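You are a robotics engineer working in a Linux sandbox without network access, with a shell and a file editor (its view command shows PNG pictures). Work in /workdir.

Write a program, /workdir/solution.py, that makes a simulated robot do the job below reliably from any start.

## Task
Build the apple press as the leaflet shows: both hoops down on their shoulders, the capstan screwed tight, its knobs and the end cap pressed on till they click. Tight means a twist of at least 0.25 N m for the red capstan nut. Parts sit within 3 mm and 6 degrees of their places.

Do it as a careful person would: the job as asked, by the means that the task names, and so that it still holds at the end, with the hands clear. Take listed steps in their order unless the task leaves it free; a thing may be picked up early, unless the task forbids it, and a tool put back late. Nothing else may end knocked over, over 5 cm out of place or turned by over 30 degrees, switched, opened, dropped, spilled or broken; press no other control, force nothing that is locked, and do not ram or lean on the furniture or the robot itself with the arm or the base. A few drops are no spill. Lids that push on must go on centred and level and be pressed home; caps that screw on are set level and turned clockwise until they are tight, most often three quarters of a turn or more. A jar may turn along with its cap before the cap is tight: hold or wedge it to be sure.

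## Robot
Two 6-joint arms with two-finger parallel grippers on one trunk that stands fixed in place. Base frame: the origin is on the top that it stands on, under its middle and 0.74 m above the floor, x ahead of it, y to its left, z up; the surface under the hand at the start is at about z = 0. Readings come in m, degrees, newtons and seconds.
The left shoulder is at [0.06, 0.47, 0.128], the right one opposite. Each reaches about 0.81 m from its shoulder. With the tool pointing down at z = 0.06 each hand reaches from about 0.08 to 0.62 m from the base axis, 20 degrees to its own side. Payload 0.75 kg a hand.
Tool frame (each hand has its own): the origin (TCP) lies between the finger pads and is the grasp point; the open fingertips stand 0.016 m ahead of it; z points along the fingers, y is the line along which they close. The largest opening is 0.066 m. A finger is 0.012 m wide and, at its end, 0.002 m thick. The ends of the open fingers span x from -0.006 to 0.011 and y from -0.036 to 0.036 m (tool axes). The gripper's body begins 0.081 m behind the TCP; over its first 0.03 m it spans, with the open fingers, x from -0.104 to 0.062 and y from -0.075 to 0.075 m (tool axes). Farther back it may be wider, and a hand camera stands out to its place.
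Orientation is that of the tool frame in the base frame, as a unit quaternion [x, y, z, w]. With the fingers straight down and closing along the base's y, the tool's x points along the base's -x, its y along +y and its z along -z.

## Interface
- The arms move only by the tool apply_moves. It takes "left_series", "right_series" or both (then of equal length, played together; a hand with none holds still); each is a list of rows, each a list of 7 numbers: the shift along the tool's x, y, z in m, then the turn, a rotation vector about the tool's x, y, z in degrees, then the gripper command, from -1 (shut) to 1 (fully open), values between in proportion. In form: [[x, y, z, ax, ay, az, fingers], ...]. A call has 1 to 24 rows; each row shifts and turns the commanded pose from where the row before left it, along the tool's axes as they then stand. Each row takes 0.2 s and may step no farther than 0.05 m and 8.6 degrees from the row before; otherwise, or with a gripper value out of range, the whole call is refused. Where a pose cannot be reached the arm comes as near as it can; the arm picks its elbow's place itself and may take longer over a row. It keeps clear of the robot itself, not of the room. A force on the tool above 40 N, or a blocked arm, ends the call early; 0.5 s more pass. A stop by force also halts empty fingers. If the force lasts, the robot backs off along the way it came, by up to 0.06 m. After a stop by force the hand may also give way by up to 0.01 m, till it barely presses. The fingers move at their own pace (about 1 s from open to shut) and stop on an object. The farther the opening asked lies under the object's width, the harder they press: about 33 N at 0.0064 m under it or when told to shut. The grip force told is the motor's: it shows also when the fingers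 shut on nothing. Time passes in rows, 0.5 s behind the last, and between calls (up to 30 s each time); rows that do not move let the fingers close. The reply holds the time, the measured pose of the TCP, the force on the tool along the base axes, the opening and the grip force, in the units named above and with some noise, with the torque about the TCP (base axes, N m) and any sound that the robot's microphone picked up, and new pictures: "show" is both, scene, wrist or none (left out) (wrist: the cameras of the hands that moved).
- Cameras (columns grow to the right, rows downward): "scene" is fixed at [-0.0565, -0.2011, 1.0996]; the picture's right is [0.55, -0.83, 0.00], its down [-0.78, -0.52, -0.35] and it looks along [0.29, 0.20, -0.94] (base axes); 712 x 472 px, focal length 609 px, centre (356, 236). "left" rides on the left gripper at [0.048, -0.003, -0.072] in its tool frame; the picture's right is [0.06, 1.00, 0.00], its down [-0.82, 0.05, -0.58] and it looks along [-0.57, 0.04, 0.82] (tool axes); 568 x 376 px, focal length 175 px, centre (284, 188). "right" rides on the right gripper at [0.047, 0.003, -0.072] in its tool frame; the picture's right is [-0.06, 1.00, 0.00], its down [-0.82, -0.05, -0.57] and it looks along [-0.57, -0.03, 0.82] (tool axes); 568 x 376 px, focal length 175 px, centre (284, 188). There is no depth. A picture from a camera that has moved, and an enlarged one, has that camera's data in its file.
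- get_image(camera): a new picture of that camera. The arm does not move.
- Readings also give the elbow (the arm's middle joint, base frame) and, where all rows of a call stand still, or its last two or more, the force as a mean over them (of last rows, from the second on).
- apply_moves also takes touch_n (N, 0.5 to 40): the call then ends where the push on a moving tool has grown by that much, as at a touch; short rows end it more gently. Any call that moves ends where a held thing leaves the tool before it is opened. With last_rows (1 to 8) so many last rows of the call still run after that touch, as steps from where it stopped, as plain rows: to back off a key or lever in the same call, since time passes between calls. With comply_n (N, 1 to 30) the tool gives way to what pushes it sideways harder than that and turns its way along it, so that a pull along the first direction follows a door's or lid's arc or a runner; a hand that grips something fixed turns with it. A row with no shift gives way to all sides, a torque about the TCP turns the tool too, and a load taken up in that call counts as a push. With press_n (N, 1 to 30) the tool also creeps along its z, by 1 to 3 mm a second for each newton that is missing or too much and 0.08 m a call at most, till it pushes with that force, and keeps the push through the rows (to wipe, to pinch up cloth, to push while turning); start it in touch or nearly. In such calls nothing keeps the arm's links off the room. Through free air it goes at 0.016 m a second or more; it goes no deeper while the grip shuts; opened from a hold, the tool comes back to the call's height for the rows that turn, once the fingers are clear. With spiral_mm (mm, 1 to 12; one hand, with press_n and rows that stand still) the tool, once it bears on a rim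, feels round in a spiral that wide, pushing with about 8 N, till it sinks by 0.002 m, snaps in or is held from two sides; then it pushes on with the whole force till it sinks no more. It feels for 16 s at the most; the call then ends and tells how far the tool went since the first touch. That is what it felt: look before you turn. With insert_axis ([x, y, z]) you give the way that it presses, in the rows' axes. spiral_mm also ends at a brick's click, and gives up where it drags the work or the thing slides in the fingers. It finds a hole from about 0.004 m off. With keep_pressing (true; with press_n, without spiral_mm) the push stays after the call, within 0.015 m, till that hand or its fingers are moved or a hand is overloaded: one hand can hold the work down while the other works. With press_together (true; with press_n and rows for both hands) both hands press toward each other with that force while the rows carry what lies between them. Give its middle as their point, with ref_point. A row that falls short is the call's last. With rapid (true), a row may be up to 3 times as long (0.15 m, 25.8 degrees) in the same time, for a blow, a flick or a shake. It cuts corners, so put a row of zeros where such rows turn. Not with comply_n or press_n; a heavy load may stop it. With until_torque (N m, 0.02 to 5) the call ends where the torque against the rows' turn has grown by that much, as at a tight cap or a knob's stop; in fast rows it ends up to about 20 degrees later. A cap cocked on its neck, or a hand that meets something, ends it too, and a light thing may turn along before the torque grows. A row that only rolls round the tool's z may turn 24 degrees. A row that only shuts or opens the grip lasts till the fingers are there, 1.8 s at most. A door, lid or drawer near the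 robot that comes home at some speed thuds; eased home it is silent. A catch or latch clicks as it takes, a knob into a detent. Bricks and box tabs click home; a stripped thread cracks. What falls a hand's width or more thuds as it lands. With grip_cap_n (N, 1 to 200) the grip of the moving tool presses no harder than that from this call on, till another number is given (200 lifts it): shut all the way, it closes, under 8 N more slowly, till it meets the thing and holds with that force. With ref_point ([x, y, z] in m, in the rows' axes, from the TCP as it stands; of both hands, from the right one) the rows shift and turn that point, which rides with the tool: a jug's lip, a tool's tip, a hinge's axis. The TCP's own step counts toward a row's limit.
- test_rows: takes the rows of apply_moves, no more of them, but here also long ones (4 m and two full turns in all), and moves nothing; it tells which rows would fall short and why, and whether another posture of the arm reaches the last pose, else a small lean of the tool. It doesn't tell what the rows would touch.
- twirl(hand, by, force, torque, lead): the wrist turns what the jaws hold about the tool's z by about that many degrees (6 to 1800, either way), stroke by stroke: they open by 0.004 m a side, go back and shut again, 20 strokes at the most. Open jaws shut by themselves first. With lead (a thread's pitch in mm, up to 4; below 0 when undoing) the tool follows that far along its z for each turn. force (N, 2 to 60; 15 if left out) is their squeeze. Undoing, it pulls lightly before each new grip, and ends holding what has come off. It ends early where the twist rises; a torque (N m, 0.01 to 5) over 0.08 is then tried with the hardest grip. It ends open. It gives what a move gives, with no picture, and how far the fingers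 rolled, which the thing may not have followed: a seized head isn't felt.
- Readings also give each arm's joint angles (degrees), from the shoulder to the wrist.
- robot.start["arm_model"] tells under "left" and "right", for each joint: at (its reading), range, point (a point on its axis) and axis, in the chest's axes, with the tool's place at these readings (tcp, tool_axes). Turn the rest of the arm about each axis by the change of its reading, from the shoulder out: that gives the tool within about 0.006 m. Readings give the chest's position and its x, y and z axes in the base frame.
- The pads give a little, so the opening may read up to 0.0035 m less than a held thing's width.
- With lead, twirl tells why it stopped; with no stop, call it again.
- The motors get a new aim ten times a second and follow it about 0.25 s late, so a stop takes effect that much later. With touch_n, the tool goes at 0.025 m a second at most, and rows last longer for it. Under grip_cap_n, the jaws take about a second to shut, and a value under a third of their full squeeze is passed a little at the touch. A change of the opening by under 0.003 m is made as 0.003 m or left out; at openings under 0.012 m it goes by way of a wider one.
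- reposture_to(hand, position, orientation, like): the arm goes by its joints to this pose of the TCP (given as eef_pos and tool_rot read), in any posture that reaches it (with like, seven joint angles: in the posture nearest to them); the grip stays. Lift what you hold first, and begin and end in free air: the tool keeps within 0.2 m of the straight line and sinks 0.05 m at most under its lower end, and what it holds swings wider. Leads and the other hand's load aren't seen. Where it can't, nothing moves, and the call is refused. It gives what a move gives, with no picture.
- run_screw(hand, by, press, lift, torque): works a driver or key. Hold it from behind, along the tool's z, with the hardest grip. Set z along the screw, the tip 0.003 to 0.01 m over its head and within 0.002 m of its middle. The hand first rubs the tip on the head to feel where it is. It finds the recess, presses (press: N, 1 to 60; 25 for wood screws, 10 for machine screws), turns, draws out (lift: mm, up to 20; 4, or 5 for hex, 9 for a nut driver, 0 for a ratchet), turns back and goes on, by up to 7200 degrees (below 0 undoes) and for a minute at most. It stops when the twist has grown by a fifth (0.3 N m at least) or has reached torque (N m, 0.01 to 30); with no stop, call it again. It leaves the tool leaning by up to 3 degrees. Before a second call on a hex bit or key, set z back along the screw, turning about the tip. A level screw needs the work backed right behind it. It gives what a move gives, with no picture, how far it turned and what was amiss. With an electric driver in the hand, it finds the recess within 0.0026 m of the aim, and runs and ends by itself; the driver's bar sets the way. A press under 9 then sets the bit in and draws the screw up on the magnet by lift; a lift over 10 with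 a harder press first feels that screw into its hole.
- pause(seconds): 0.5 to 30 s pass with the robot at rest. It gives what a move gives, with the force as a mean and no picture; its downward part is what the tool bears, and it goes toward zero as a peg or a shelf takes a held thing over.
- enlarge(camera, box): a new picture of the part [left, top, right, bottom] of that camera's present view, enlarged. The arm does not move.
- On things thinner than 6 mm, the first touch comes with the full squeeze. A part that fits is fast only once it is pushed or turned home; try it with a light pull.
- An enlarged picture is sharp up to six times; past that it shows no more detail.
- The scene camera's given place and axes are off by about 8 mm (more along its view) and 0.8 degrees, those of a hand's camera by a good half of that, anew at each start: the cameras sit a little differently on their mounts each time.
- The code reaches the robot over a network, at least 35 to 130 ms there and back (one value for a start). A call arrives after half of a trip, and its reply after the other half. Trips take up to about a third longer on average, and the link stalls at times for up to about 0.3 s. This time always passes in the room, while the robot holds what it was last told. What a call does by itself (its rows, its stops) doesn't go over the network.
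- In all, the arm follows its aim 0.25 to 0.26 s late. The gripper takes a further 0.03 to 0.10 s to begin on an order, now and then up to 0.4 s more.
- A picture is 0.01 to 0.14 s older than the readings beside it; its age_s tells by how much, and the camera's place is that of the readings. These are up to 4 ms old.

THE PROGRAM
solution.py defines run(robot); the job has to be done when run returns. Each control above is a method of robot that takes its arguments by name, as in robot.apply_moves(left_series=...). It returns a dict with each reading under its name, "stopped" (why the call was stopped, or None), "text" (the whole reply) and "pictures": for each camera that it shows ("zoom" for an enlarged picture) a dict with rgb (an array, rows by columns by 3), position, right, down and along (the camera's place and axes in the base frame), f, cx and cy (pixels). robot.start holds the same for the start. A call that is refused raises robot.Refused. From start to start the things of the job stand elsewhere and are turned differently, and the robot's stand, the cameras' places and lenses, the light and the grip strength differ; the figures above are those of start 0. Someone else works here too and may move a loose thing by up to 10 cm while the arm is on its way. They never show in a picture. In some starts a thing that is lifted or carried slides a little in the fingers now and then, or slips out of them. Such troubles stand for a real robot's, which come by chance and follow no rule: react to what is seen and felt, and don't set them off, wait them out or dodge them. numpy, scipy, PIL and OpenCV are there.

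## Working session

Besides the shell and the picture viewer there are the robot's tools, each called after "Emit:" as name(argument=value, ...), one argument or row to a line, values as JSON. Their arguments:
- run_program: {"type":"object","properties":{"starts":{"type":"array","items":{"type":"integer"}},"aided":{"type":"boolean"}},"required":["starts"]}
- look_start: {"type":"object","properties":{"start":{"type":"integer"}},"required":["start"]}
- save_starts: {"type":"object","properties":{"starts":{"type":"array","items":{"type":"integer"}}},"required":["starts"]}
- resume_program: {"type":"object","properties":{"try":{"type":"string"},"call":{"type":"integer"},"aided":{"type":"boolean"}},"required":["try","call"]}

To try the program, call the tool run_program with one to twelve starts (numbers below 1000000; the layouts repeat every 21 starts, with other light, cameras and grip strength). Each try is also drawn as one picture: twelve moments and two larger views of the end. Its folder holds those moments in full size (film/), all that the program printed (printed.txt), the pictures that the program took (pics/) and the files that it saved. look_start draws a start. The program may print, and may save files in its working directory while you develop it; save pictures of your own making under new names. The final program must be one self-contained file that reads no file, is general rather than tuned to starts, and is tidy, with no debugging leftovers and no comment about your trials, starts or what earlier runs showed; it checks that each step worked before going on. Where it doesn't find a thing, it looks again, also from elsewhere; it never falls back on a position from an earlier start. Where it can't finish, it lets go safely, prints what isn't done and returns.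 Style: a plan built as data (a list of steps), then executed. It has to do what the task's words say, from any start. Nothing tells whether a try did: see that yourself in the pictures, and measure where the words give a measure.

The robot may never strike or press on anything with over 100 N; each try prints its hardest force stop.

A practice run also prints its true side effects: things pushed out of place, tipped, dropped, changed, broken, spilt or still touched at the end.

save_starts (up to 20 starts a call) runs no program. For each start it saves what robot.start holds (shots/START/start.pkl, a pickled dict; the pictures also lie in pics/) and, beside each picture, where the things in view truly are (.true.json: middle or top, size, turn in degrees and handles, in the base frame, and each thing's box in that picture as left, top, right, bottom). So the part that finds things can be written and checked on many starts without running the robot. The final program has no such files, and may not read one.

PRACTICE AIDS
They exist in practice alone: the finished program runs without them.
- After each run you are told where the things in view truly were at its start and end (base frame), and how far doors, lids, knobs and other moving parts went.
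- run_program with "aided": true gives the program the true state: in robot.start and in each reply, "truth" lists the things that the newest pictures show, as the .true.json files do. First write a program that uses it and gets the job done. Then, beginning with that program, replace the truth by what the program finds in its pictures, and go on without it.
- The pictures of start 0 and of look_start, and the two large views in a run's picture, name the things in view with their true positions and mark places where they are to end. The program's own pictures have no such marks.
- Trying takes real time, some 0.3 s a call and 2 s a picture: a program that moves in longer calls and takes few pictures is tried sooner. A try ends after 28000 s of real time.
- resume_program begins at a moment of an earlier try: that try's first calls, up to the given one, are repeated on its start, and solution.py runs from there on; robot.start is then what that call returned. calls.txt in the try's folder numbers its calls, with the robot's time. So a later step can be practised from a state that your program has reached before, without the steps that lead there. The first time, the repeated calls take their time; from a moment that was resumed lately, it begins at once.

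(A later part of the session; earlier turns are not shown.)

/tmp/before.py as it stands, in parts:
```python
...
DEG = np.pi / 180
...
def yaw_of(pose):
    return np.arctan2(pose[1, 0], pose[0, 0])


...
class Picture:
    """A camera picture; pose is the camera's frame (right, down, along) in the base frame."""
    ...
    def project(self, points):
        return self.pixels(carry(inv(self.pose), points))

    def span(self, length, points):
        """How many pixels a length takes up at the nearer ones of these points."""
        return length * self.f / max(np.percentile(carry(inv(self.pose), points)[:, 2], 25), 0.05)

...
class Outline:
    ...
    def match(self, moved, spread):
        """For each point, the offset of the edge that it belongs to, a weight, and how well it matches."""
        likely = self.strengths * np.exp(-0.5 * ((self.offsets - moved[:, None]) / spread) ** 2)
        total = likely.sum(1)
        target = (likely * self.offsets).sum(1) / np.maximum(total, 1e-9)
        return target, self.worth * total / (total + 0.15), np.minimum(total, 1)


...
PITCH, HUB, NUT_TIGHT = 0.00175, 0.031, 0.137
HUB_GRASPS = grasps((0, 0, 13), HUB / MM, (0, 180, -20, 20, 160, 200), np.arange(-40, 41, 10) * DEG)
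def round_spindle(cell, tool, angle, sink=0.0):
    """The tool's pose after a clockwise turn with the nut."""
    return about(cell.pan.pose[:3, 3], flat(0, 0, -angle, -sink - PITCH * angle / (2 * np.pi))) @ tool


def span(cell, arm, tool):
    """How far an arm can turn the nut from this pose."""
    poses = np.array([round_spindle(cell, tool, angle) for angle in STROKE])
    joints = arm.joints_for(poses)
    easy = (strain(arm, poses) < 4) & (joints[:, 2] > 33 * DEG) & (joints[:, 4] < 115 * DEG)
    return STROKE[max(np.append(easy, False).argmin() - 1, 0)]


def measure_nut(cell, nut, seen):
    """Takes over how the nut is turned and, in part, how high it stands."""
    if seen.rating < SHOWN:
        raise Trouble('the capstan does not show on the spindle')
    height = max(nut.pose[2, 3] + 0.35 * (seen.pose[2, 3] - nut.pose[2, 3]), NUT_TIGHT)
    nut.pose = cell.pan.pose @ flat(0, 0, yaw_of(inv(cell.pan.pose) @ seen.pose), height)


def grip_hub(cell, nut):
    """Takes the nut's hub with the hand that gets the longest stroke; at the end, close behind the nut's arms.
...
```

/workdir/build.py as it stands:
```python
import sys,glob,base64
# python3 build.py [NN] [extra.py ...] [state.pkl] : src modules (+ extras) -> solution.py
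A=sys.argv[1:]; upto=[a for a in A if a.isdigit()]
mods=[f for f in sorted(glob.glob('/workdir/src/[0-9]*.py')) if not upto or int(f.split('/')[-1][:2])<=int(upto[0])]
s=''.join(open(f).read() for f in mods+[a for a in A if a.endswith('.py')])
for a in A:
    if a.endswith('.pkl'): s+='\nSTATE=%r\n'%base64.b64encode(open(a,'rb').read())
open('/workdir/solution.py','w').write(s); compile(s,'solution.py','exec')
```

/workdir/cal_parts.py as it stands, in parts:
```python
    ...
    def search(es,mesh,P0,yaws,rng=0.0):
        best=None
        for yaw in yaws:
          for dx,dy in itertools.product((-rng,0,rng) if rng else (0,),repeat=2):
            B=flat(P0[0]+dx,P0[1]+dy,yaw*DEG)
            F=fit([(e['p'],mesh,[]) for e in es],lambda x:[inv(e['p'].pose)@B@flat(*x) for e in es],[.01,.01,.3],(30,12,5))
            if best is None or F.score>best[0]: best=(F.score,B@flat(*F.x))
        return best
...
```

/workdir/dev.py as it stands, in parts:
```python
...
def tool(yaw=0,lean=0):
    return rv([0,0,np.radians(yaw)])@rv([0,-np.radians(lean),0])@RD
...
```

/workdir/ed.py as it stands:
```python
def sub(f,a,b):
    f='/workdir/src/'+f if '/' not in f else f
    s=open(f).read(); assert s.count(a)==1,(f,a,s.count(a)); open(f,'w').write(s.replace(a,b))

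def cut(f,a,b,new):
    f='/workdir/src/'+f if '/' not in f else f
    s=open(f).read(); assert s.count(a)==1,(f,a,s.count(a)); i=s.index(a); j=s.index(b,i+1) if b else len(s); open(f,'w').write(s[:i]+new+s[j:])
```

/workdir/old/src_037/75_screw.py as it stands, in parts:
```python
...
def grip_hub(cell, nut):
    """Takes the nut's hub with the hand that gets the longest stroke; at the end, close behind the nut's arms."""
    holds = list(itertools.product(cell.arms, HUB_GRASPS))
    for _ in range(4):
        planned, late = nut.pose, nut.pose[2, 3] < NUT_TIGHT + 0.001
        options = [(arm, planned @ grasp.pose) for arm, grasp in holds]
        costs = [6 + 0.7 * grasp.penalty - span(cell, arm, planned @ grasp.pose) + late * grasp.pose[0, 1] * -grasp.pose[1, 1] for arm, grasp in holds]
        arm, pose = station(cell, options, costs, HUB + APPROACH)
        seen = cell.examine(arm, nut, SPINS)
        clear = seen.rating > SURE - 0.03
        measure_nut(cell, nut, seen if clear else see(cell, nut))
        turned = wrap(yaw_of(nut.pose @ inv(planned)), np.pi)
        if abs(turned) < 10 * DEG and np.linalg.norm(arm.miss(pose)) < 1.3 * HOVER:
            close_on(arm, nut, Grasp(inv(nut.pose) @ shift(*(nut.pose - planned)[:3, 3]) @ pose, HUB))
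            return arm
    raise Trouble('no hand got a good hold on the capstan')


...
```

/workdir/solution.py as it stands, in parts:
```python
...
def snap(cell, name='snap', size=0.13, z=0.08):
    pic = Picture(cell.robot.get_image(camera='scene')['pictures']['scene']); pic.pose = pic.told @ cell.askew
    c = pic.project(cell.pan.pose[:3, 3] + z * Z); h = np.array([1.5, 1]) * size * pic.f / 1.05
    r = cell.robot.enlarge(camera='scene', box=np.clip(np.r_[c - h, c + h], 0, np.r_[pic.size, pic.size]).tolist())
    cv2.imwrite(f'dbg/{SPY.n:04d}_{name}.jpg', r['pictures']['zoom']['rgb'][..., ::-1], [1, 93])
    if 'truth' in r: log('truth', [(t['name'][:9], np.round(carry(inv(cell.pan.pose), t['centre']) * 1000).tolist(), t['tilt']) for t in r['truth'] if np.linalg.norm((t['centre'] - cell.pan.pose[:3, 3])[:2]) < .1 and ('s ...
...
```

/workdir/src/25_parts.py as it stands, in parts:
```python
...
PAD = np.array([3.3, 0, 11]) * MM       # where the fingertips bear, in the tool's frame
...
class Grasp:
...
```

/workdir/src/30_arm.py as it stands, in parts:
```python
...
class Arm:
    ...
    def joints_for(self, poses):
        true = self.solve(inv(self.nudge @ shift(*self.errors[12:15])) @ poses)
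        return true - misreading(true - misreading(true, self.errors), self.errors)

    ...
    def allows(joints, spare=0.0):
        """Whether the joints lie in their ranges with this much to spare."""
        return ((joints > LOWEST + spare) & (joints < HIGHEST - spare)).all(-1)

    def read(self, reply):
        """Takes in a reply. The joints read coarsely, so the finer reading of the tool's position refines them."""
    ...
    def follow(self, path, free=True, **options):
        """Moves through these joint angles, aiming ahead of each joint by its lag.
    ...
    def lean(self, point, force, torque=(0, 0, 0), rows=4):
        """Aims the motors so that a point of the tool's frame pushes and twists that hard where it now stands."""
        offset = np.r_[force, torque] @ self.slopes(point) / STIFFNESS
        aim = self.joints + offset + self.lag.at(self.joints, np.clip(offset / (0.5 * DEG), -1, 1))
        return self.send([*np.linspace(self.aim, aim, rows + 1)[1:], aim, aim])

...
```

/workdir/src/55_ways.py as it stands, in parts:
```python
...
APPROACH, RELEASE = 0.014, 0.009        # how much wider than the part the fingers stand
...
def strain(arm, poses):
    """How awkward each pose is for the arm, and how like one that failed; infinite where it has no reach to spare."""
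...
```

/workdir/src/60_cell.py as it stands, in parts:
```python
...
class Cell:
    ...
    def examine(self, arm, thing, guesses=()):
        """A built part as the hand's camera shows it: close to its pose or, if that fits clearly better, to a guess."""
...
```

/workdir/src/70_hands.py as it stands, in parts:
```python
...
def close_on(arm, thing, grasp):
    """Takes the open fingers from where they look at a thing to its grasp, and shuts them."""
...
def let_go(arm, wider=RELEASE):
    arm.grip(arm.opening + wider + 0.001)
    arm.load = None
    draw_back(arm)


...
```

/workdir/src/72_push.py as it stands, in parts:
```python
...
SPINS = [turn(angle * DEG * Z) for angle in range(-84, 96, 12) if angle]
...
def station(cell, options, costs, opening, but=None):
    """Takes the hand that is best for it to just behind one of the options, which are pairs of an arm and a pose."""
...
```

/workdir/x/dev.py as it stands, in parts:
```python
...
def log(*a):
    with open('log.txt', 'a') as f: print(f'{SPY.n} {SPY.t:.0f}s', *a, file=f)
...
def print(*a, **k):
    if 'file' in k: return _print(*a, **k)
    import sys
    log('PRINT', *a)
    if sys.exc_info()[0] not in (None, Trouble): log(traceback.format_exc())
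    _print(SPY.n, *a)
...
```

Emit:
resume_program(
  try="040_start21",
  call=724,
  aided=true,
)

```text
start 21: the program ran to its end; ended at 1404 s after 80 calls; force stops 0; side effects: none; picture: runs/042_start21/film.png
truly, at the start (base frame, m): red press pan middle [0.336, -0.022, 0.086], turned -89.0 degrees; oak stave middle [0.291, 0.377, 0.049], turned -13.0 degrees; oak stave middle [0.496, 0.287, 0.049], turned 32.0 degrees; oak stave middle [0.088, 0.23, 0.049], turned -15.0 degrees; oak stave middle [0.067, 0.296, 0.049], turned -106.0 degrees; oak stave middle [0.506, 0.059, 0.049], turned -46.0 degrees; oak stave middle [0.443, 0.222, 0.049], turned 20.0 degrees; oak stave middle [0.437, 0.367, 0.049], turned -173.0 degrees; oak stave middle [0.089, 0.177, 0.049], turned 21.0 degrees; steel drain plate middle [0.392, -0.188, 0.009], turned -73.0 degrees; black hoop middle [0.193, -0.344, 0.009], turned -8.0 degrees; silver hoop middle [0.601, 0.279, 0.007], turned 2.0 degrees; wooden press plate middle [0.164, 0.034, 0.014], turned -90.0 degrees; round beech block middle [0.399, 0.153, 0.014], turned -130.0 degrees; round beech block middle [0.52, 0.153, 0.014], turned 174.0 degrees; brass thrust washer middle [0.316, -0.402, 0.005], turned -103.0 degrees
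truly, at the end (base frame, m): red press pan middle [0.336, -0.022, 0.086], turned -91.0 degrees; oak stave middle [0.385, -0.063, 0.075], turned -137.0 degrees; oak stave middle [0.402, -0.024, 0.075], turned -92.0 degrees; oak stave middle [0.291, -0.021, 0.075], turned 89.0 degrees; oak stave middle [0.387, 0.016, 0.075], turned -46.0 degrees; oak stave middle [0.348, 0.033, 0.075], turned -1.0 degrees; oak stave middle [0.307, -0.061, 0.075], turned 135.0 degrees; oak stave middle [0.308, 0.017, 0.075], turned 44.0 degrees; oak stave middle [0.345, -0.078, 0.075], turned 179.0 degrees; steel drain plate middle [0.347, -0.023, 0.035], turned -15.0 degrees; black hoop middle [0.347, -0.022, 0.067], turned -55.0 degrees; silver hoop middle [0.346, -0.022, 0.107], turned 16.0 degrees; wooden press plate middle [0.347, -0.022, 0.058], turned -121.0 degrees; round beech block middle [0.347, -0.022, 0.114], turned -163.0 degrees; round beech block middle [0.347, -0.023, 0.086], turned 123.0 degrees; brass thrust washer middle [0.346, -0.022, 0.132], turned -136.0 degrees
```

```bash
cd /workdir; grep "XX\|examine\|heard\|Trace" runs/042_start21/log.txt | cut -d' ' -f3- | cut -c1-400
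```

```text
XX truth [{'name': 'red press pan', 'centre': [0.336, -0.022, 0.086], 'size': [0.184, 0.205, 0.172], 'yaw': -89.0, 'tilt': 0, 'foot_top_z': [0.0, 0.172]}, {'name': 'red capstan nut', 'centre': [0.347, -0.022, 0.153], 'size': [0.122, 0.03, 0.032], 'yaw': -155.0, 'tilt': 0, 'foot_top_z': [0.137, 0.169]}]
examine capstan 0.64 moved [ 0.37 -0.67  0.78][ 0.42 -1.34 -0.36] at [  0.6   -0.46 137.78][ 0.69 -1.23 23.5 ]
XX span 307.5 [('red press p', -89.0), ('red capstan', -155.0)]
XX 2.0 0.8 Tz 0.52 o 30.1  [('red press p', -89.0), ('red capstan', -156.0)]
XX 4.0 2.9 Tz 0.62 o 30.2  
XX 6.0 4.6 Tz 0.76 o 30.5  
XX 6.8 5.6 Tz 0.63 o 30.7  
XX 8.8 7.6 Tz 0.65 o 30.8  
XX 10.8 9.8 Tz 0.61 o 30.9  [('red press p', -89.0), ('red capstan', -156.0)]
XX 12.8 11.9 Tz 0.65 o 31.1  
XX 14.8 13.8 Tz 0.60 o 31.2  
XX 16.8 16.1 Tz 0.53 o 31.4  
XX 18.8 18.3 Tz 0.50 o 31.4  
XX 20.8 21.0 Tz 0.16 o 30.8  [('red press p', -89.0), ('red capstan', -156.0)]
XX 22.8 22.6 Tz 0.19 o 30.7  
XX 24.8 24.0 Tz 0.73 o 30.5  
XX 25.5 24.4 Tz 0.88 o 30.5  
XX 26.2 25.1 Tz 1.14 o 30.7  
XX 27.0 25.7 Tz 1.13 o 30.7  [('red press p', -90.0), ('red capstan', -158.0)]
XX 27.8 26.3 Tz 1.11 o 30.7  
XX 28.5 27.0 Tz 1.18 o 30.7  
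XX 29.3 27.7 Tz 1.26 o 30.7  
XX 30.0 28.3 Tz 1.30 o 30.7  
XX 30.8 28.9 Tz 1.32 o 30.7  [('red press p', -90.0), ('red capstan', -161.0)]
XX 31.5 29.4 Tz 1.38 o 30.7  
XX 32.2 30.2 Tz 1.44 o 30.7  
XX 33.0 30.5 Tz 1.44 o 30.7  
XX 33.7 33.1 Tz 0.71 o 31.1  [('red press p', -90.0), ('red capstan', -163.0)]
XX 34.5 34.1 Tz 0.62 o 31.1  [('red press p', -90.0), ('red capstan', -163.0)]
XX 35.2 34.5 Tz 0.62 o 31.1  
XX 36.0 35.3 Tz 0.51 o 31.1  
XX 36.7 36.2 Tz 0.56 o 31.1  
XX 37.5 36.9 Tz 0.54 o 30.9  
XX 38.2 37.9 Tz 0.51 o 30.9  [('red press p', -90.0), ('red capstan', -163.0)]
XX 39.0 38.3 Tz 0.50 o 30.9  
XX 39.7 39.2 Tz 0.44 o 30.8  
XX 40.5 40.2 Tz 0.46 o 30.7  
XX 41.2 40.6 Tz 0.44 o 30.7  
XX 42.0 41.5 Tz 0.41 o 30.5  [('red press p', -90.0), ('red capstan', -163.0)]
XX 42.7 42.1 Tz 0.37 o 30.4  
XX 43.5 42.8 Tz 0.47 o 30.4  
XX 44.2 43.3 Tz 0.58 o 30.2  
XX 45.0 43.6 Tz 0.65 o 30.2  
XX 45.7 44.1 Tz 1.12 o 30.4  [('red press p', -90.0), ('red capstan', -163.0)]
XX 46.5 44.3 Tz 1.17 o 30.4  
XX 47.2 44.7 Tz 1.44 o 30.4  
XX 48.0 45.1 Tz 1.62 o 30.4  
XX 48.7 45.7 Tz 1.58 o 30.7  
XX 49.5 46.6 Tz 1.69 o 30.7  [('red press p', -90.0), ('red capstan', -165.0)]
XX 50.2 47.0 Tz 1.67 o 30.7  
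XX 51.0 47.6 Tz 1.78 o 30.7  
XX 51.7 48.3 Tz 1.82 o 30.7  
XX 52.5 49.0 Tz 1.82 o 30.8  
XX 53.2 50.0 Tz 1.82 o 30.8  [('red press p', -91.0), ('red capstan', -168.0)]
XX 54.0 50.7 Tz 1.80 o 30.9  
examine capstan 0.61 moved [ 0.02 -0.12 -0.8 ][  1.55  -0.42 -13.14] at [  0.07  -0.1  136.48][ 1.6  -0.1  10.35]
XX [('red press p', -91.0), ('red capstan', -169.0)]
```

```bash
cd /workdir; cat > x/e43.py <<'EOF'

def truth_yaws(cell):
    c = cell.where
    r = cell.robot.enlarge(camera='scene', box=[c[0] - 45, c[1] - 30, c[0] + 45, c[1] + 30])
    return ' '.join(f"{t['name'].split()[-1][:4]} {t['yaw']:.0f}" for t in r.get('truth', []) if 'stave' not in t['name'] and 'hoop' not in t['name'])
def experiment(cell):
    nut = cell.built[-1]
    pic = Picture(cell.robot.get_image(camera='scene')['pictures']['scene']); pic.pose = pic.told @ cell.askew
    cell.where = pic.project(nut.middle).tolist()
    best = None
    for arm, g in itertools.product(cell.arms, HUB_GRASPS):
        poses = np.array([round_spindle(cell, nut.pose @ g.pose, a * DEG) for a in range(-150, 46, 15)])
        c = strain(arm, poses).max() + g.penalty
        if best is None or c < best[0]: best = c, arm, g
    _, arm, g = best; log('XX', best[0])
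    arm, pose = station(cell, [(arm, nut.pose @ g.pose)], [0], HUB + APPROACH)
    measure_nut(cell, nut, cell.examine(arm, nut, SPINS)); close_on(arm, nut, g)
    start = arm.tool(); log('XX', truth_yaws(cell)); angle = 0.0
    for step, n in ((-3, 50), (3, 70)):
        for k in range(n):
            angle += step * DEG
            joints = arm.joints_for(round_spindle(cell, start, angle, 0.0))
            if not arm.allows(joints, -2 * DEG): break
            s = arm.follow([joints] * 3, free=False); t = arm.torque[2]
            log('XX', f'{angle / DEG:.0f} {-yaw_of(arm.tool() @ inv(start)) / DEG:.1f} Tz {t:.2f} o {arm.opening * 1000:.1f}', s or '', truth_yaws(cell) if k % 2 == 0 or abs(t) > .2 else '')
            if s or abs(t) > 1.6: break
    arm.lean(PAD, np.zeros(3), rows=2); let_go(arm, APPROACH); log('XX', truth_yaws(cell))
EOF
python3 build.py x/dev.py x/e43.py runs/040_start21/state_0725.pkl
```

```text
(no output)
```

Emit:
resume_program(
  try="040_start21",
  call=724,
  aided=true,
)

```text
start 21: the program ran to its end; ended at 1322 s after 1 calls; force stops 0; side effects: none; picture: runs/043_start21/film.png
truly, at the start (base frame, m): red press pan middle [0.336, -0.022, 0.086], turned -89.0 degrees; oak stave middle [0.291, 0.377, 0.049], turned -13.0 degrees; oak stave middle [0.496, 0.287, 0.049], turned 32.0 degrees; oak stave middle [0.088, 0.23, 0.049], turned -15.0 degrees; oak stave middle [0.067, 0.296, 0.049], turned -106.0 degrees; oak stave middle [0.506, 0.059, 0.049], turned -46.0 degrees; oak stave middle [0.443, 0.222, 0.049], turned 20.0 degrees; oak stave middle [0.437, 0.367, 0.049], turned -173.0 degrees; oak stave middle [0.089, 0.177, 0.049], turned 21.0 degrees; steel drain plate middle [0.392, -0.188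, 0.009], turned -73.0 degrees; black hoop middle [0.193, -0.344, 0.009], turned -8.0 degrees; silver hoop middle [0.601, 0.279, 0.007], turned 2.0 degrees; wooden press plate middle [0.164, 0.034, 0.014], turned -90.0 degrees; round beech block middle [0.399, 0.153, 0.014], turned -130.0 degrees; round beech block middle [0.52, 0.153, 0.014], turned 174.0 degrees; brass thrust washer middle [0.316, -0.402, 0.005], turned -103.0 degrees
truly, at the end (base frame, m): red press pan middle [0.336, -0.022, 0.086], turned -89.0 degrees; oak stave middle [0.386, -0.061, 0.075], turned -135.0 degrees; oak stave middle [0.403, -0.021, 0.075], turned -90.0 degrees; oak stave middle [0.291, -0.022, 0.075], turned 91.0 degrees; oak stave middle [0.386, 0.018, 0.075], turned -44.0 degrees; oak stave middle [0.346, 0.033, 0.075], turned 1.0 degrees; oak stave middle [0.308, -0.061, 0.075], turned 137.0 degrees; oak stave middle [0.307, 0.017, 0.075], turned 46.0 degrees; oak stave middle [0.347, -0.077, 0.075], turned -179.0 degrees; black hoop middle [0.347, -0.021, 0.067], turned -53.0 degrees; silver hoop middle [0.346, -0.021, 0.107], turned 18.0 degrees; wooden press plate middle [0.347, -0.021, 0.058], turned -119.0 degrees; round beech block middle [0.347, -0.022, 0.114], turned -160.0 degrees; round beech block middle [0.347, -0.022, 0.086], turned 125.0 degrees; brass thrust washer middle [0.346, -0.021, 0.132], turned -133.0 degrees; red capstan nut middle [0.347, -0.022, 0.153], turned -155.0 degrees
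726 EXC Trouble('no hand can get at the press')
```

```bash
cd /workdir; grep "XX\|heard\|Trace\|Error" runs/043_start21/log.txt | cut -d' ' -f4- | cut -c1-200 | sed 's/  */ /g' | awk '{l=$0; if (match(l,/pan .*/)) {r=substr(l,RSTART); l=substr(l,1,RSTART-1); n=split(r,a," "); o=""; for(i=1;i<n;i+=2){k=a[i]""i; if(p[k]!=a[i+1]){o=o" "a[i]" "a[i+1]; p[k]=a[i+1]}}; l=l o}; printf "%s | ", l} NR%3==0{print ""}'
```

```text
0.39029588119572733 | (most recent call last): | 
```

```bash
cd /workdir; python3 - <<'EOF'
from ed import *
cut('/workdir/x/e43.py','    best = None','    start = arm.tool()','''    holds = list(itertools.product(cell.arms, HUB_GRASPS))
    costs = [strain(arm, np.array([round_spindle(cell, nut.pose @ g.pose, a * DEG) for a in range(-150, 46, 15)])).max() + g.penalty for arm, g in holds]
    planned = nut.pose; arm, pose = station(cell, [(arm, nut.pose @ g.pose) for arm, g in holds], costs, HUB + APPROACH)
    measure_nut(cell, nut, cell.examine(arm, nut, SPINS)); close_on(arm, nut, Grasp(inv(planned) @ pose, HUB))
''')
EOF
python3 build.py x/dev.py x/e43.py runs/040_start21/state_0725.pkl
cat > xx.sh <<'EOF'
grep "XX\|heard\|Trace\|Error" $1/log.txt | cut -d' ' -f4- | cut -c1-200 | sed 's/  */ /g' | awk '{l=$0; if (match(l,/pan .*/)) {r=substr(l,RSTART); l=substr(l,1,RSTART-1); n=split(r,a," "); o=""; for(i=1;i<n;i+=2){k=a[i]""i; if(p[k]!=a[i+1]){o=o" "a[i]" "a[i+1]; p[k]=a[i+1]}}; l=l o}; printf "%s | ", l} NR%3==0{print ""}'
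EOF
```

```text
(no output)
```

Emit:
resume_program(
  try="040_start21",
  call=724,
  aided=true,
)

```text
start 21: the program ran to its end; ended at 1485 s after 229 calls; force stops 0; side effects: none; picture: runs/044_start21/film.png
truly, at the start (base frame, m): red press pan middle [0.336, -0.022, 0.086], turned -89.0 degrees; oak stave middle [0.291, 0.377, 0.049], turned -13.0 degrees; oak stave middle [0.496, 0.287, 0.049], turned 32.0 degrees; oak stave middle [0.088, 0.23, 0.049], turned -15.0 degrees; oak stave middle [0.067, 0.296, 0.049], turned -106.0 degrees; oak stave middle [0.506, 0.059, 0.049], turned -46.0 degrees; oak stave middle [0.443, 0.222, 0.049], turned 20.0 degrees; oak stave middle [0.437, 0.367, 0.049], turned -173.0 degrees; oak stave middle [0.089, 0.177, 0.049], turned 21.0 degrees; steel drain plate middle [0.392, -0.188, 0.009], turned -73.0 degrees; black hoop middle [0.193, -0.344, 0.009], turned -8.0 degrees; silver hoop middle [0.601, 0.279, 0.007], turned 2.0 degrees; wooden press plate middle [0.164, 0.034, 0.014], turned -90.0 degrees; round beech block middle [0.399, 0.153, 0.014], turned -130.0 degrees; round beech block middle [0.52, 0.153, 0.014], turned 174.0 degrees; brass thrust washer middle [0.316, -0.402, 0.005], turned -103.0 degrees
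truly, at the end (base frame, m): red press pan middle [0.327, -0.01, 0.086], turned -138.0 degrees; oak stave middle [0.331, -0.073, 0.075], turned 177.0 degrees; oak stave middle [0.372, -0.059, 0.075], turned -138.0 degrees; oak stave middle [0.297, 0.023, 0.075], turned 43.0 degrees; oak stave middle [0.39, -0.021, 0.075], turned -93.0 degrees; oak stave middle [0.375, 0.019, 0.075], turned -48.0 degrees; oak stave middle [0.279, -0.015, 0.075], turned 88.0 degrees; oak stave middle [0.336, 0.037, 0.075], turned -3.0 degrees; oak stave middle [0.293, -0.055, 0.075], turned 132.0 degrees; black hoop middle [0.335, -0.018, 0.067], turned -101.0 degrees; silver hoop middle [0.335, -0.017, 0.107], turned -30.0 degrees; wooden press plate middle [0.335, -0.017, 0.058], turned -167.0 degrees; round beech block middle [0.334, -0.018, 0.114], turned 151.0 degrees; round beech block middle [0.334, -0.018, 0.086], turned 77.0 degrees; brass thrust washer middle [0.334, -0.017, 0.132], turned 178.0 degrees; red capstan nut middle [0.334, -0.018, 0.153], turned 153.0 degrees
```

```bash
cd /workdir; bash xx.sh runs/044_start21
```

```text
 pan -89 plat -13 plat -119 bloc -160 bloc 125 wash -133 | -3 -2.3 Tz -0.40 o 31.5  | -6 -5.4 Tz -0.33 o 31.5  | 
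-9 -8.5 Tz -0.25 o 31.4  | -12 -11.7 Tz -0.17 o 31.1  | -15 -14.5 Tz -0.13 o 30.8  | 
-18 -18.1 Tz 0.01 o 30.4  | -21 -20.5 Tz -0.37 o 30.1  | -24 -23.0 Tz -0.71 o 30.2  | 
-27 -26.0 Tz -0.62 o 30.7  | -30 -28.9 Tz -0.64 o 30.7  plat -118 | -33 -32.1 Tz -0.58 o 30.9  | 
-36 -34.7 Tz -0.59 o 31.1  bloc 126 | -39 -38.2 Tz -0.57 o 31.2  | -42 -41.7 Tz -0.31 o 30.8  plat -12 bloc -159 | 
-45 -43.8 Tz -0.66 o 30.5  pan -88 plat -117 wash -132 | -48 -46.6 Tz -0.80 o 30.5  pan -87 plat -11 plat -116 bloc -158 bloc 128 wash -131 | -51 -49.9 Tz -0.67 o 30.5  | 
-54 -53.2 Tz -0.53 o 30.5  | -57 -56.3 Tz -0.43 o 30.5  | -60 -59.8 Tz -0.35 o 30.5  | 
-63 -62.7 Tz -0.29 o 30.5  | -66 -66.0 Tz -0.29 o 30.4  | -69 -68.8 Tz -0.19 o 30.4  | 
-72 -72.2 Tz -0.18 o 30.4  | -75 -75.1 Tz -0.17 o 30.2  | -78 -78.3 Tz -0.17 o 30.2  | 
-81 -81.4 Tz -0.10 o 30.2  | -84 -84.3 Tz -0.10 o 30.2  | -87 -87.6 Tz -0.09 o 30.2  | 
-90 -90.2 Tz -0.12 o 30.1  | -93 -93.5 Tz -0.07 o 30.1  | -96 -96.7 Tz -0.09 o 30.0  | 
-99 -99.5 Tz -0.07 o 30.0  | -102 -102.8 Tz -0.10 o 30.0  | -105 -105.8 Tz -0.09 o 30.0  | 
-108 -108.4 Tz -0.16 o 30.0  | -111 -111.4 Tz -0.16 o 30.0  | -114 -114.7 Tz -0.21 o 30.0  | 
-117 -117.6 Tz -0.18 o 30.0  | -120 -120.9 Tz -0.17 o 30.0  | -123 -123.6 Tz -0.15 o 29.8  | 
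-126 -126.4 Tz -0.13 o 29.7  | -129 -129.7 Tz -0.17 o 29.5  | -132 -132.8 Tz -0.23 o 29.5  | 
-135 -135.6 Tz -0.21 o 29.5  | -138 -139.1 Tz -0.20 o 29.3  | -141 -142.0 Tz -0.20 o 29.3  | 
-144 -144.9 Tz -0.22 o 29.3  | -147 -147.7 Tz -0.26 o 29.1  | -150 -150.9 Tz -0.21 o 29.1  | 
-147 -148.2 Tz 0.06 o 29.0  | -144 -145.1 Tz 0.03 o 28.8  | -141 -142.5 Tz 0.05 o 28.8  | 
-138 -139.1 Tz 0.07 o 28.8  | -135 -136.5 Tz 0.07 o 28.7  | -132 -133.3 Tz 0.10 o 28.6  | 
-129 -130.2 Tz 0.08 o 28.6  | -126 -127.4 Tz 0.10 o 28.6  | -123 -124.3 Tz 0.11 o 28.4  | 
-120 -121.2 Tz 0.15 o 28.3  | -117 -118.2 Tz 0.14 o 28.3  | -114 -115.0 Tz 0.18 o 28.3  | 
-111 -111.9 Tz 0.15 o 28.3  | -108 -108.8 Tz 0.14 o 28.3  | -105 -106.1 Tz 0.20 o 28.1  | 
-102 -103.0 Tz 0.18 o 28.1  | -99 -99.8 Tz 0.18 o 28.1  | -96 -97.0 Tz 0.16 o 28.1  | 
-93 -94.0 Tz 0.15 o 28.1  | -90 -90.9 Tz 0.17 o 28.1  | -87 -87.7 Tz 0.18 o 28.1  | 
-84 -84.9 Tz 0.20 o 28.1  | -81 -81.8 Tz 0.19 o 28.1  | -78 -78.9 Tz 0.18 o 28.1  | 
-75 -76.0 Tz 0.19 o 28.1  | -72 -72.9 Tz 0.23 o 28.1  | -69 -69.9 Tz 0.19 o 28.1  | 
-66 -67.1 Tz 0.25 o 28.1  | -63 -63.0 Tz 0.04 o 28.1  pan -89 plat -12 plat -118 bloc -159 bloc 126 wash -132 | -60 -59.6 Tz 0.05 o 28.1  | 
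-57 -57.3 Tz 0.26 o 28.1  pan -93 plat -17 plat -123 bloc -164 bloc 121 wash -137 | -54 -53.8 Tz 0.25 o 28.0  pan -95 plat -19 plat -124 bloc -166 bloc 120 wash -139 | -51 -51.0 Tz 0.28 o 28.0  | 
-48 -48.0 Tz 0.30 o 27.9  | -45 -44.9 Tz 0.36 o 27.7  plat -125 bloc 119 | -42 -41.7 Tz 0.37 o 27.4  | 
-39 -39.0 Tz 0.35 o 27.4  pan -96 plat -20 bloc -167 wash -140 | -36 -35.9 Tz 0.42 o 27.4  | -33 -31.5 Tz -0.24 o 19.7  pan -95 plat -18 plat -124 bloc -165 bloc 120 wash -139 | 
-30 -28.8 Tz -0.01 o 18.5  | -27 -26.0 Tz 0.09 o 18.3  pan -97 plat -20 plat -126 bloc -167 bloc 118 wash -141 | -24 -23.2 Tz 0.35 o 18.2  pan -99 plat -23 plat -128 bloc -170 bloc 116 wash -143 | 
-21 -19.9 Tz 0.47 o 18.1  pan -100 plat -24 plat -130 bloc -171 bloc 114 wash -144 | -18 -17.0 Tz 0.60 o 17.9  pan -101 wash -145 | -15 -14.2 Tz 0.73 o 18.1  | 
-12 -11.1 Tz 0.78 o 18.1  plat -25 bloc -172 | -9 -7.8 Tz 0.79 o 18.5  | -6 -5.1 Tz 0.85 o 19.2  | 
-3 -1.8 Tz 0.79 o 19.2  pan -103 plat -27 plat -132 bloc -174 bloc 112 wash -147 | 0 1.0 Tz 0.76 o 19.9  | 3 4.2 Tz 0.80 o 20.9  | 
6 6.8 Tz 0.91 o 21.6  | 9 10.0 Tz 1.00 o 22.7  | 12 12.9 Tz 1.01 o 23.2  | 
15 16.1 Tz 0.99 o 23.2  pan -105 plat -29 plat -135 bloc -176 bloc 109 wash -150 | 18 18.9 Tz 1.03 o 24.1  pan -106 plat -30 bloc -177 | 21 21.8 Tz 1.06 o 25.2  plat -136 bloc 108 wash -151 | 
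24 25.1 Tz 1.12 o 25.8  pan -108 plat -32 plat -137 bloc -179 bloc 107 wash -152 | 27 28.0 Tz 1.19 o 26.7  pan -109 plat -138 bloc -180 bloc 106 wash -153 | 30 30.9 Tz 1.22 o 27.4  pan -110 plat -34 plat -139 bloc 179 bloc 105 wash -154 | 
33 33.8 Tz 1.27 o 28.3  pan -111 plat -35 plat -141 bloc 178 bloc 103 wash -156 | 36 36.6 Tz 1.32 o 28.7  pan -113 plat -37 plat -142 bloc 176 bloc 101 wash -158 | 39 39.6 Tz 1.36 o 28.8  pan -116 plat -39 plat -145 bloc 173 bloc 99 wash -160 | 
42 41.5 Tz 0.68 o 20.2  pan -138 plat -61 plat -167 bloc 151 bloc 77 wash 178 | 45 44.5 Tz 0.69 o 21.0  | 48 47.6 Tz 0.79 o 21.8  | 
51 50.3 Tz 0.86 o 22.8  plat -62 | 54 53.4 Tz 0.94 o 23.9  | 57 56.2 Tz 0.99 o 25.1  | 
60 59.1 Tz 1.09 o 26.5  |  | 
```

```bash
cd /workdir; cp old/final_041.py solution.py
ls runs/029_start0/dbg runs/029_start0/film; grep -n "sight pan" runs/029_start0/log.txt | cut -c1-150; python3 - <<'EOF'
import glob,cv2,numpy as np
fs=sorted(glob.glob('/workdir/runs/029_start0/dbg/*snap.jpg'))
a=[cv2.resize(cv2.imread(f),(600,400),interpolation=cv2.INTER_AREA) for f in fs]
f0=sorted(glob.glob('/workdir/runs/029_start0/film/*.png'))
b=[cv2.resize(cv2.imread(f),(600,400)) for f in (f0[0],f0[-1])]
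cv2.imwrite('/tmp/a.png',np.vstack([np.hstack(a[:2]),np.hstack(b)]))
EOF
```

```text
runs/029_start0/dbg:
0715_examine.jpg
0715_sight.jpg
0717_snap.jpg
0721_examine.jpg
0721_sight.jpg
0777_examine.jpg
0777_sight.jpg
0779_snap.jpg

runs/029_start0/film:
00_1232s.png
01_1232s.png
02_1280s.png
03_1280s.png
04_1280s.png
05_1348s.png
06_1348s.png
07_1362s.png
08_1362s.png
09_1362s.png
10_1362s.png
11_1362s.png
105:715 1280s sight pan 0.71 tool moved [0.43 0.06 0.74] [-0.03  0.07  0.31] thing [-0.2  -0.37] -2.0
112:721 1290s sight pan 0.68 tool moved [-0.29 -0.54 -0.64] [ 0.01 -0.11 -0.01] thing [0.13 0.25] 0.1
270:777 1362s sight pan 0.20 tool moved [0. 0. 0.] [-0.  0. -0.] thing [0. 0.] 0.0
```

View /tmp/a.png

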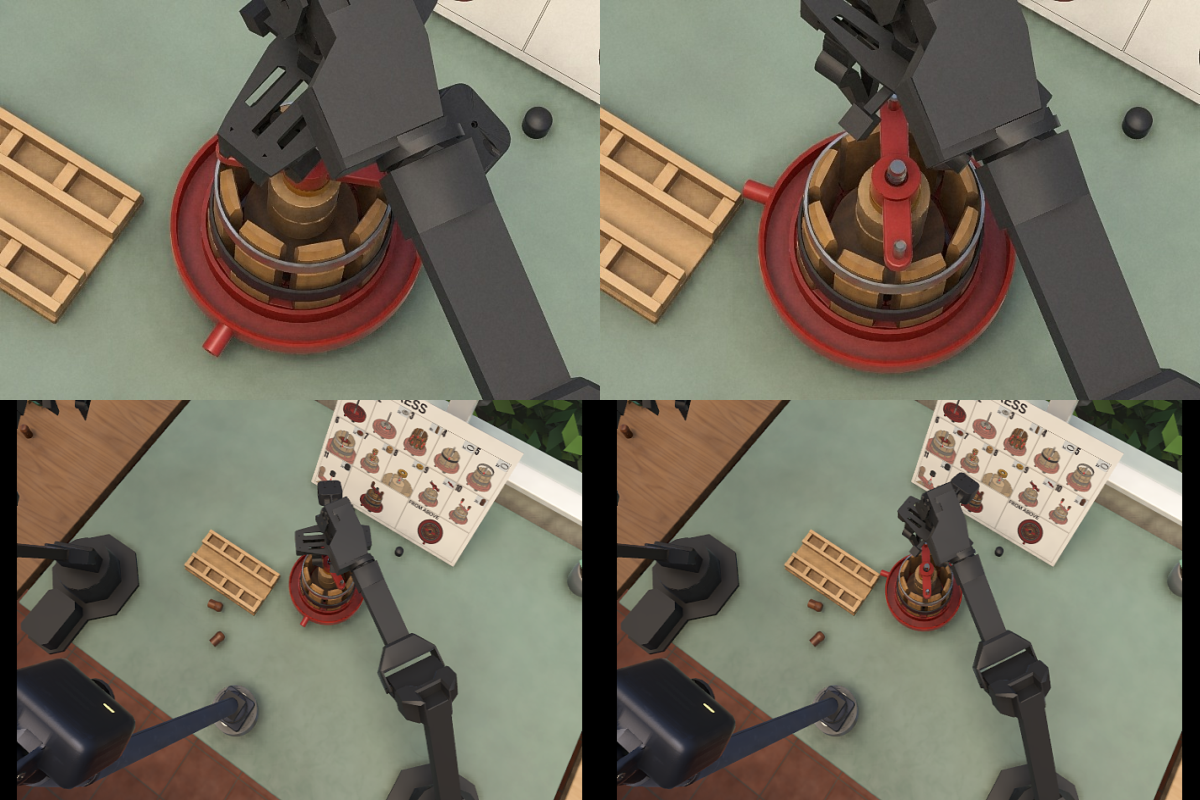

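```bash
cd /workdir; cat > st_turn2.py <<'EOF'
import glob,re,sys,numpy as np
from scipy.spatial.transform import Rotation as R
def vec(s): return np.array(s.split(),float)
out=[]
for d in sorted(sum([glob.glob(f'/workdir/runs/{r}_start*') for r in sys.argv[1:]],[])):
    L=open(d+'/log.txt').read().split('\n')
    ins=[i for i,l in enumerate(L) if 'TAKE' in l and 'capstan' in l]
    if not ins: continue
    rows=0;tot=0;prev=None;T=None
    for l in L[ins[-1]:]:
        if 'capstan done' in l: break
        m=re.search(r'n=(\d+) \{.until_torque.*T=\[([^\]]*)\]',l)
        if m: rows+=int(m.group(1)); T=None if 'stopped' in l else vec(m.group(2))[2]
        m=re.search(r'examine capstan (\S+) moved \[([^\]]*)\]\[([^\]]*)\] at \[([^\]]*)\]\[([^\]]*)\]',l)
        if m and float(m.group(1))>.4:
            M=R.from_rotvec(np.radians(vec(m.group(5)))).as_matrix(); y=np.degrees(np.arctan2(M[1,0],M[0,0]))
            if prev is not None: tot+=(prev-y)%360 if rows else (prev-y+90)%180-90
            if rows and T is not None: out.append((tot,T,d[-11:]))
            prev=y; rows=0
out.sort()
print('free',np.percentile([t for a,t,_ in out if a<2050],[5,50,95]))
print(' | '.join(f'{a:.0f} {t:.2f} {d}' for a,t,d in out if a>2090))
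EOF
python3 st_turn2.py 032 033 035 036 040
cat > x/e44.py <<'EOF'

def truth_yaws(cell):
    c = cell.where
    r = cell.robot.enlarge(camera='scene', box=[c[0] - 12, c[1] - 8, c[0] + 12, c[1] + 8])
    return ' '.join(f"{t['name'].split()[-1][:4]} {t['yaw']:.0f}" for t in r.get('truth', []) if 'pan' in t['name'] or 'capstan' in t['name'])
def experiment(cell):
    nut = cell.built[-1]
    pic = Picture(cell.robot.get_image(camera='scene')['pictures']['scene']); pic.pose = pic.told @ cell.askew
    cell.where = pic.project(nut.middle).tolist()
    arm = grip_hub(cell, nut); start = arm.tool(); log('XX span', span(cell, arm, start) / DEG, yaw_of(inv(cell.pan.pose) @ nut.pose) / DEG, truth_yaws(cell))
    angle, high = 0.0, 0
    for k in range(120):
        angle += (8 if angle < 60 * DEG else STEP) * DEG
        joints = arm.joints_for(round_spindle(cell, start, angle, SINK))
        if not arm.allows(joints, -2 * DEG): break
        s = arm.follow([joints] * 3, free=False); t = arm.torque[2]; high += t > 1.5
        log('XX', f'{angle / DEG:.0f} {-yaw_of(arm.tool() @ inv(start)) / DEG % 360:.1f} Tz {t:.2f} Fz {arm.force[2]:.0f} o {arm.opening * 1000:.1f}', s or '', truth_yaws(cell) if k % 4 == 0 or t > .4 else '')
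        if s or high > 1: break
    arm.lean(PAD, np.zeros(3), rows=2); let_go(arm, APPROACH); cell.examine(arm, nut, SPINS); log('XX', truth_yaws(cell))
STEP, SINK = 2, 0.002
EOF
ls runs/040_start21/rec | grep "070[0-9]"; sed -n 703,707p runs/040_start21/calls.txt; python3 build.py x/dev.py x/e44.py runs/040_start21/rec/state_0706.pkl
```

```text
free [0.07 0.11 0.16]
2107 0.08 /033_start1 | 2116 0.09 040_start22 | 2120 0.06 /033_start0 | 2120 0.09 /032_start6 | 2123 0.11 040_start33 | 2125 0.15 036_start20 | 2125 0.07 033_start12 | 2135 0.13 036_start17 | 2145 0.11 036_start18 | 2145 0.10 /033_start9 | 2146 0.14 036_start27 | 2151 0.09 040_start31 | 2154 0.14 040_start30 | 2155 0.10 036_start25 | 2158 0.17 040_start38 | 2159 0.17 040_start24 | 2159 0.14 036_start19 | 2181 0.36 033_start11 | 2183 0.23 040_start31 | 2186 0.52 032_start10
state_0706.pkl
703 1282.0 s reposture_to
704 1287.5 s apply_moves
705 1288.9 s apply_moves
706 1289.0 s enlarge
707 1292.4 s apply_moves
```

Emit:
resume_program(
  try="040_start21",
  call=705,
  aided=true,
)

```text
start 21: the program ran to its end; ended at 1384 s after 114 calls; force stops 0; side effects: none; picture: runs/045_start21/film.png
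truly, at the start (base frame, m): red press pan middle [0.336, -0.022, 0.086], turned -89.0 degrees; oak stave middle [0.291, 0.377, 0.049], turned -13.0 degrees; oak stave middle [0.496, 0.287, 0.049], turned 32.0 degrees; oak stave middle [0.088, 0.23, 0.049], turned -15.0 degrees; oak stave middle [0.067, 0.296, 0.049], turned -106.0 degrees; oak stave middle [0.506, 0.059, 0.049], turned -46.0 degrees; oak stave middle [0.443, 0.222, 0.049], turned 20.0 degrees; oak stave middle [0.437, 0.367, 0.049], turned -173.0 degrees; oak stave middle [0.089, 0.177, 0.049], turned 21.0 degrees; steel drain plate middle [0.392, -0.188, 0.009], turned -73.0 degrees; black hoop middle [0.193, -0.344, 0.009], turned -8.0 degrees; silver hoop middle [0.601, 0.279, 0.007], turned 2.0 degrees; wooden press plate middle [0.164, 0.034, 0.014], turned -90.0 degrees; round beech block middle [0.399, 0.153, 0.014], turned -130.0 degrees; round beech block middle [0.52, 0.153, 0.014], turned 174.0 degrees; brass thrust washer middle [0.316, -0.402, 0.005], turned -103.0 degrees
truly, at the end (base frame, m): red press pan middle [0.336, -0.022, 0.086], turned -89.0 degrees; oak stave middle [0.386, -0.061, 0.075], turned -135.0 degrees; oak stave middle [0.402, -0.021, 0.075], turned -90.0 degrees; oak stave middle [0.291, -0.022, 0.075], turned 91.0 degrees; oak stave middle [0.386, 0.018, 0.075], turned -45.0 degrees; oak stave middle [0.346, 0.033, 0.075], turned 1.0 degrees; oak stave middle [0.308, -0.061, 0.075], turned 136.0 degrees; oak stave middle [0.307, 0.017, 0.075], turned 45.0 degrees; oak stave middle [0.347, -0.077, 0.075], turned -179.0 degrees; steel drain plate middle [0.347, -0.022, 0.035], turned -13.0 degrees; black hoop middle [0.347, -0.021, 0.067], turned -53.0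 degrees; silver hoop middle [0.346, -0.021, 0.107], turned 18.0 degrees; wooden press plate middle [0.347, -0.021, 0.058], turned -119.0 degrees; round beech block middle [0.347, -0.022, 0.114], turned -161.0 degrees; round beech block middle [0.347, -0.022, 0.086], turned 125.0 degrees; brass thrust washer middle [0.346, -0.021, 0.132], turned -134.0 degrees
```

```bash
cd /workdir; bash xx.sh $(ls -d runs/*_start21 | tail -1)
```

```text
s pan 262.5 143.5214816831862 pan -89 nut | 8 7.9 Tz 0.09 Fz 4 o 31.5  pan -89 nut -44 | 16 15.7 Tz 0.07 Fz 4 o 31.5  | 
24 23.7 Tz 0.09 Fz 3 o 31.5  | 32 32.1 Tz 0.09 Fz 4 o 31.5  | 40 40.1 Tz 0.13 Fz 1 o 31.5  nut -76 | 
48 48.1 Tz 0.12 Fz 10 o 31.5  | 56 56.1 Tz 0.13 Fz 2 o 31.5  | 64 63.9 Tz 0.10 Fz 0 o 31.5  | 
66 66.1 Tz 0.11 Fz -0 o 31.5  nut -102 | 68 67.9 Tz 0.11 Fz 0 o 31.5  | 70 70.1 Tz 0.10 Fz -0 o 31.5  | 
72 72.0 Tz 0.12 Fz 0 o 31.5  | 74 74.1 Tz 0.10 Fz 0 o 31.5  nut -110 | 76 76.2 Tz 0.11 Fz 5 o 31.5  | 
78 78.0 Tz 0.12 Fz 0 o 31.5  | 80 79.9 Tz 0.14 Fz 0 o 31.5  | 82 82.0 Tz 0.12 Fz 0 o 31.5  nut -118 | 
84 84.0 Tz 0.14 Fz 3 o 31.5  | 86 86.1 Tz 0.15 Fz -2 o 31.5  | 88 87.8 Tz 0.20 Fz -1 o 31.5  | 
90 89.9 Tz 0.23 Fz 5 o 31.5  nut -126 | 92 91.9 Tz 0.16 Fz -0 o 31.5  | 94 94.1 Tz 0.24 Fz 3 o 31.5  | 
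96 95.8 Tz 0.30 Fz 7 o 31.5  | 98 97.7 Tz 0.30 Fz 5 o 31.5  nut -133 | 100 99.8 Tz 0.32 Fz 1 o 31.5  | 
102 101.6 Tz 0.39 Fz 1 o 31.5  | 104 103.6 Tz 0.37 Fz 0 o 31.5  | 106 105.7 Tz 0.27 Fz -0 o 31.5  nut -139 | 
108 107.8 Tz 0.29 Fz 2 o 31.4  | 110 110.0 Tz 0.25 Fz 4 o 31.4  | 112 112.1 Tz 0.19 Fz -0 o 31.2  | 
114 113.9 Tz 0.18 Fz 6 o 31.1  | 116 116.6 Tz 0.02 Fz 8 o 30.7  | 118 118.5 Tz 0.10 Fz 9 o 30.2  | 
120 120.2 Tz 0.09 Fz 2 o 30.1  | 122 121.8 Tz 0.34 Fz 3 o 30.1  | 124 123.6 Tz 0.42 Fz 7 o 30.1  nut -140 | 
126 125.6 Tz 0.45 Fz 10 o 30.1  nut -141 | 128 127.6 Tz 0.50 Fz 6 o 30.1  nut -143 | 130 129.8 Tz 0.52 Fz 9 o 30.1  nut -144 | 
132 131.1 Tz 0.56 Fz 5 o 30.1  nut -145 | 134 133.5 Tz 0.64 Fz 3 o 30.2  nut -146 | 136 135.5 Tz 0.55 Fz 10 o 30.4  nut -147 | 
138 137.8 Tz 0.56 Fz 3 o 30.7  | 140 139.3 Tz 0.56 Fz 2 o 30.7  | 142 141.5 Tz 0.54 Fz 0 o 30.8  | 
144 143.9 Tz 0.49 Fz -4 o 30.9  | 146 145.7 Tz 0.48 Fz -3 o 30.9  | 148 148.5 Tz 0.10 Fz 2 o 30.4  | 
150 150.6 Tz 0.15 Fz 0 o 30.1  | 152 151.9 Tz 0.58 Fz 0 o 30.0  | 154 153.6 Tz 0.68 Fz -10 o 30.0  nut -149 | 
156 155.6 Tz 0.81 Fz -3 o 30.0  nut -151 | 158 157.4 Tz 0.89 Fz 2 o 30.0  nut -153 | 160 159.2 Tz 0.95 Fz -5 o 30.0  nut -154 | 
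162 160.7 Tz 1.06 Fz -5 o 30.1  nut -155 | 164 162.6 Tz 1.14 Fz 2 o 30.2  nut -157 | 166 164.5 Tz 1.28 Fz 0 o 30.7  nut -158 | 
168 166.2 Tz 1.35 Fz 2 o 30.8  nut -159 | 170 168.2 Tz 1.38 Fz 5 o 31.2  nut -160 | 172 169.9 Tz 1.40 Fz 1 o 31.6  nut -161 | 
174 172.1 Tz 1.56 Fz 5 o 32.1  nut -162 | 176 173.9 Tz 1.64 Fz 5 o 32.8  nut -163 |  | 
```

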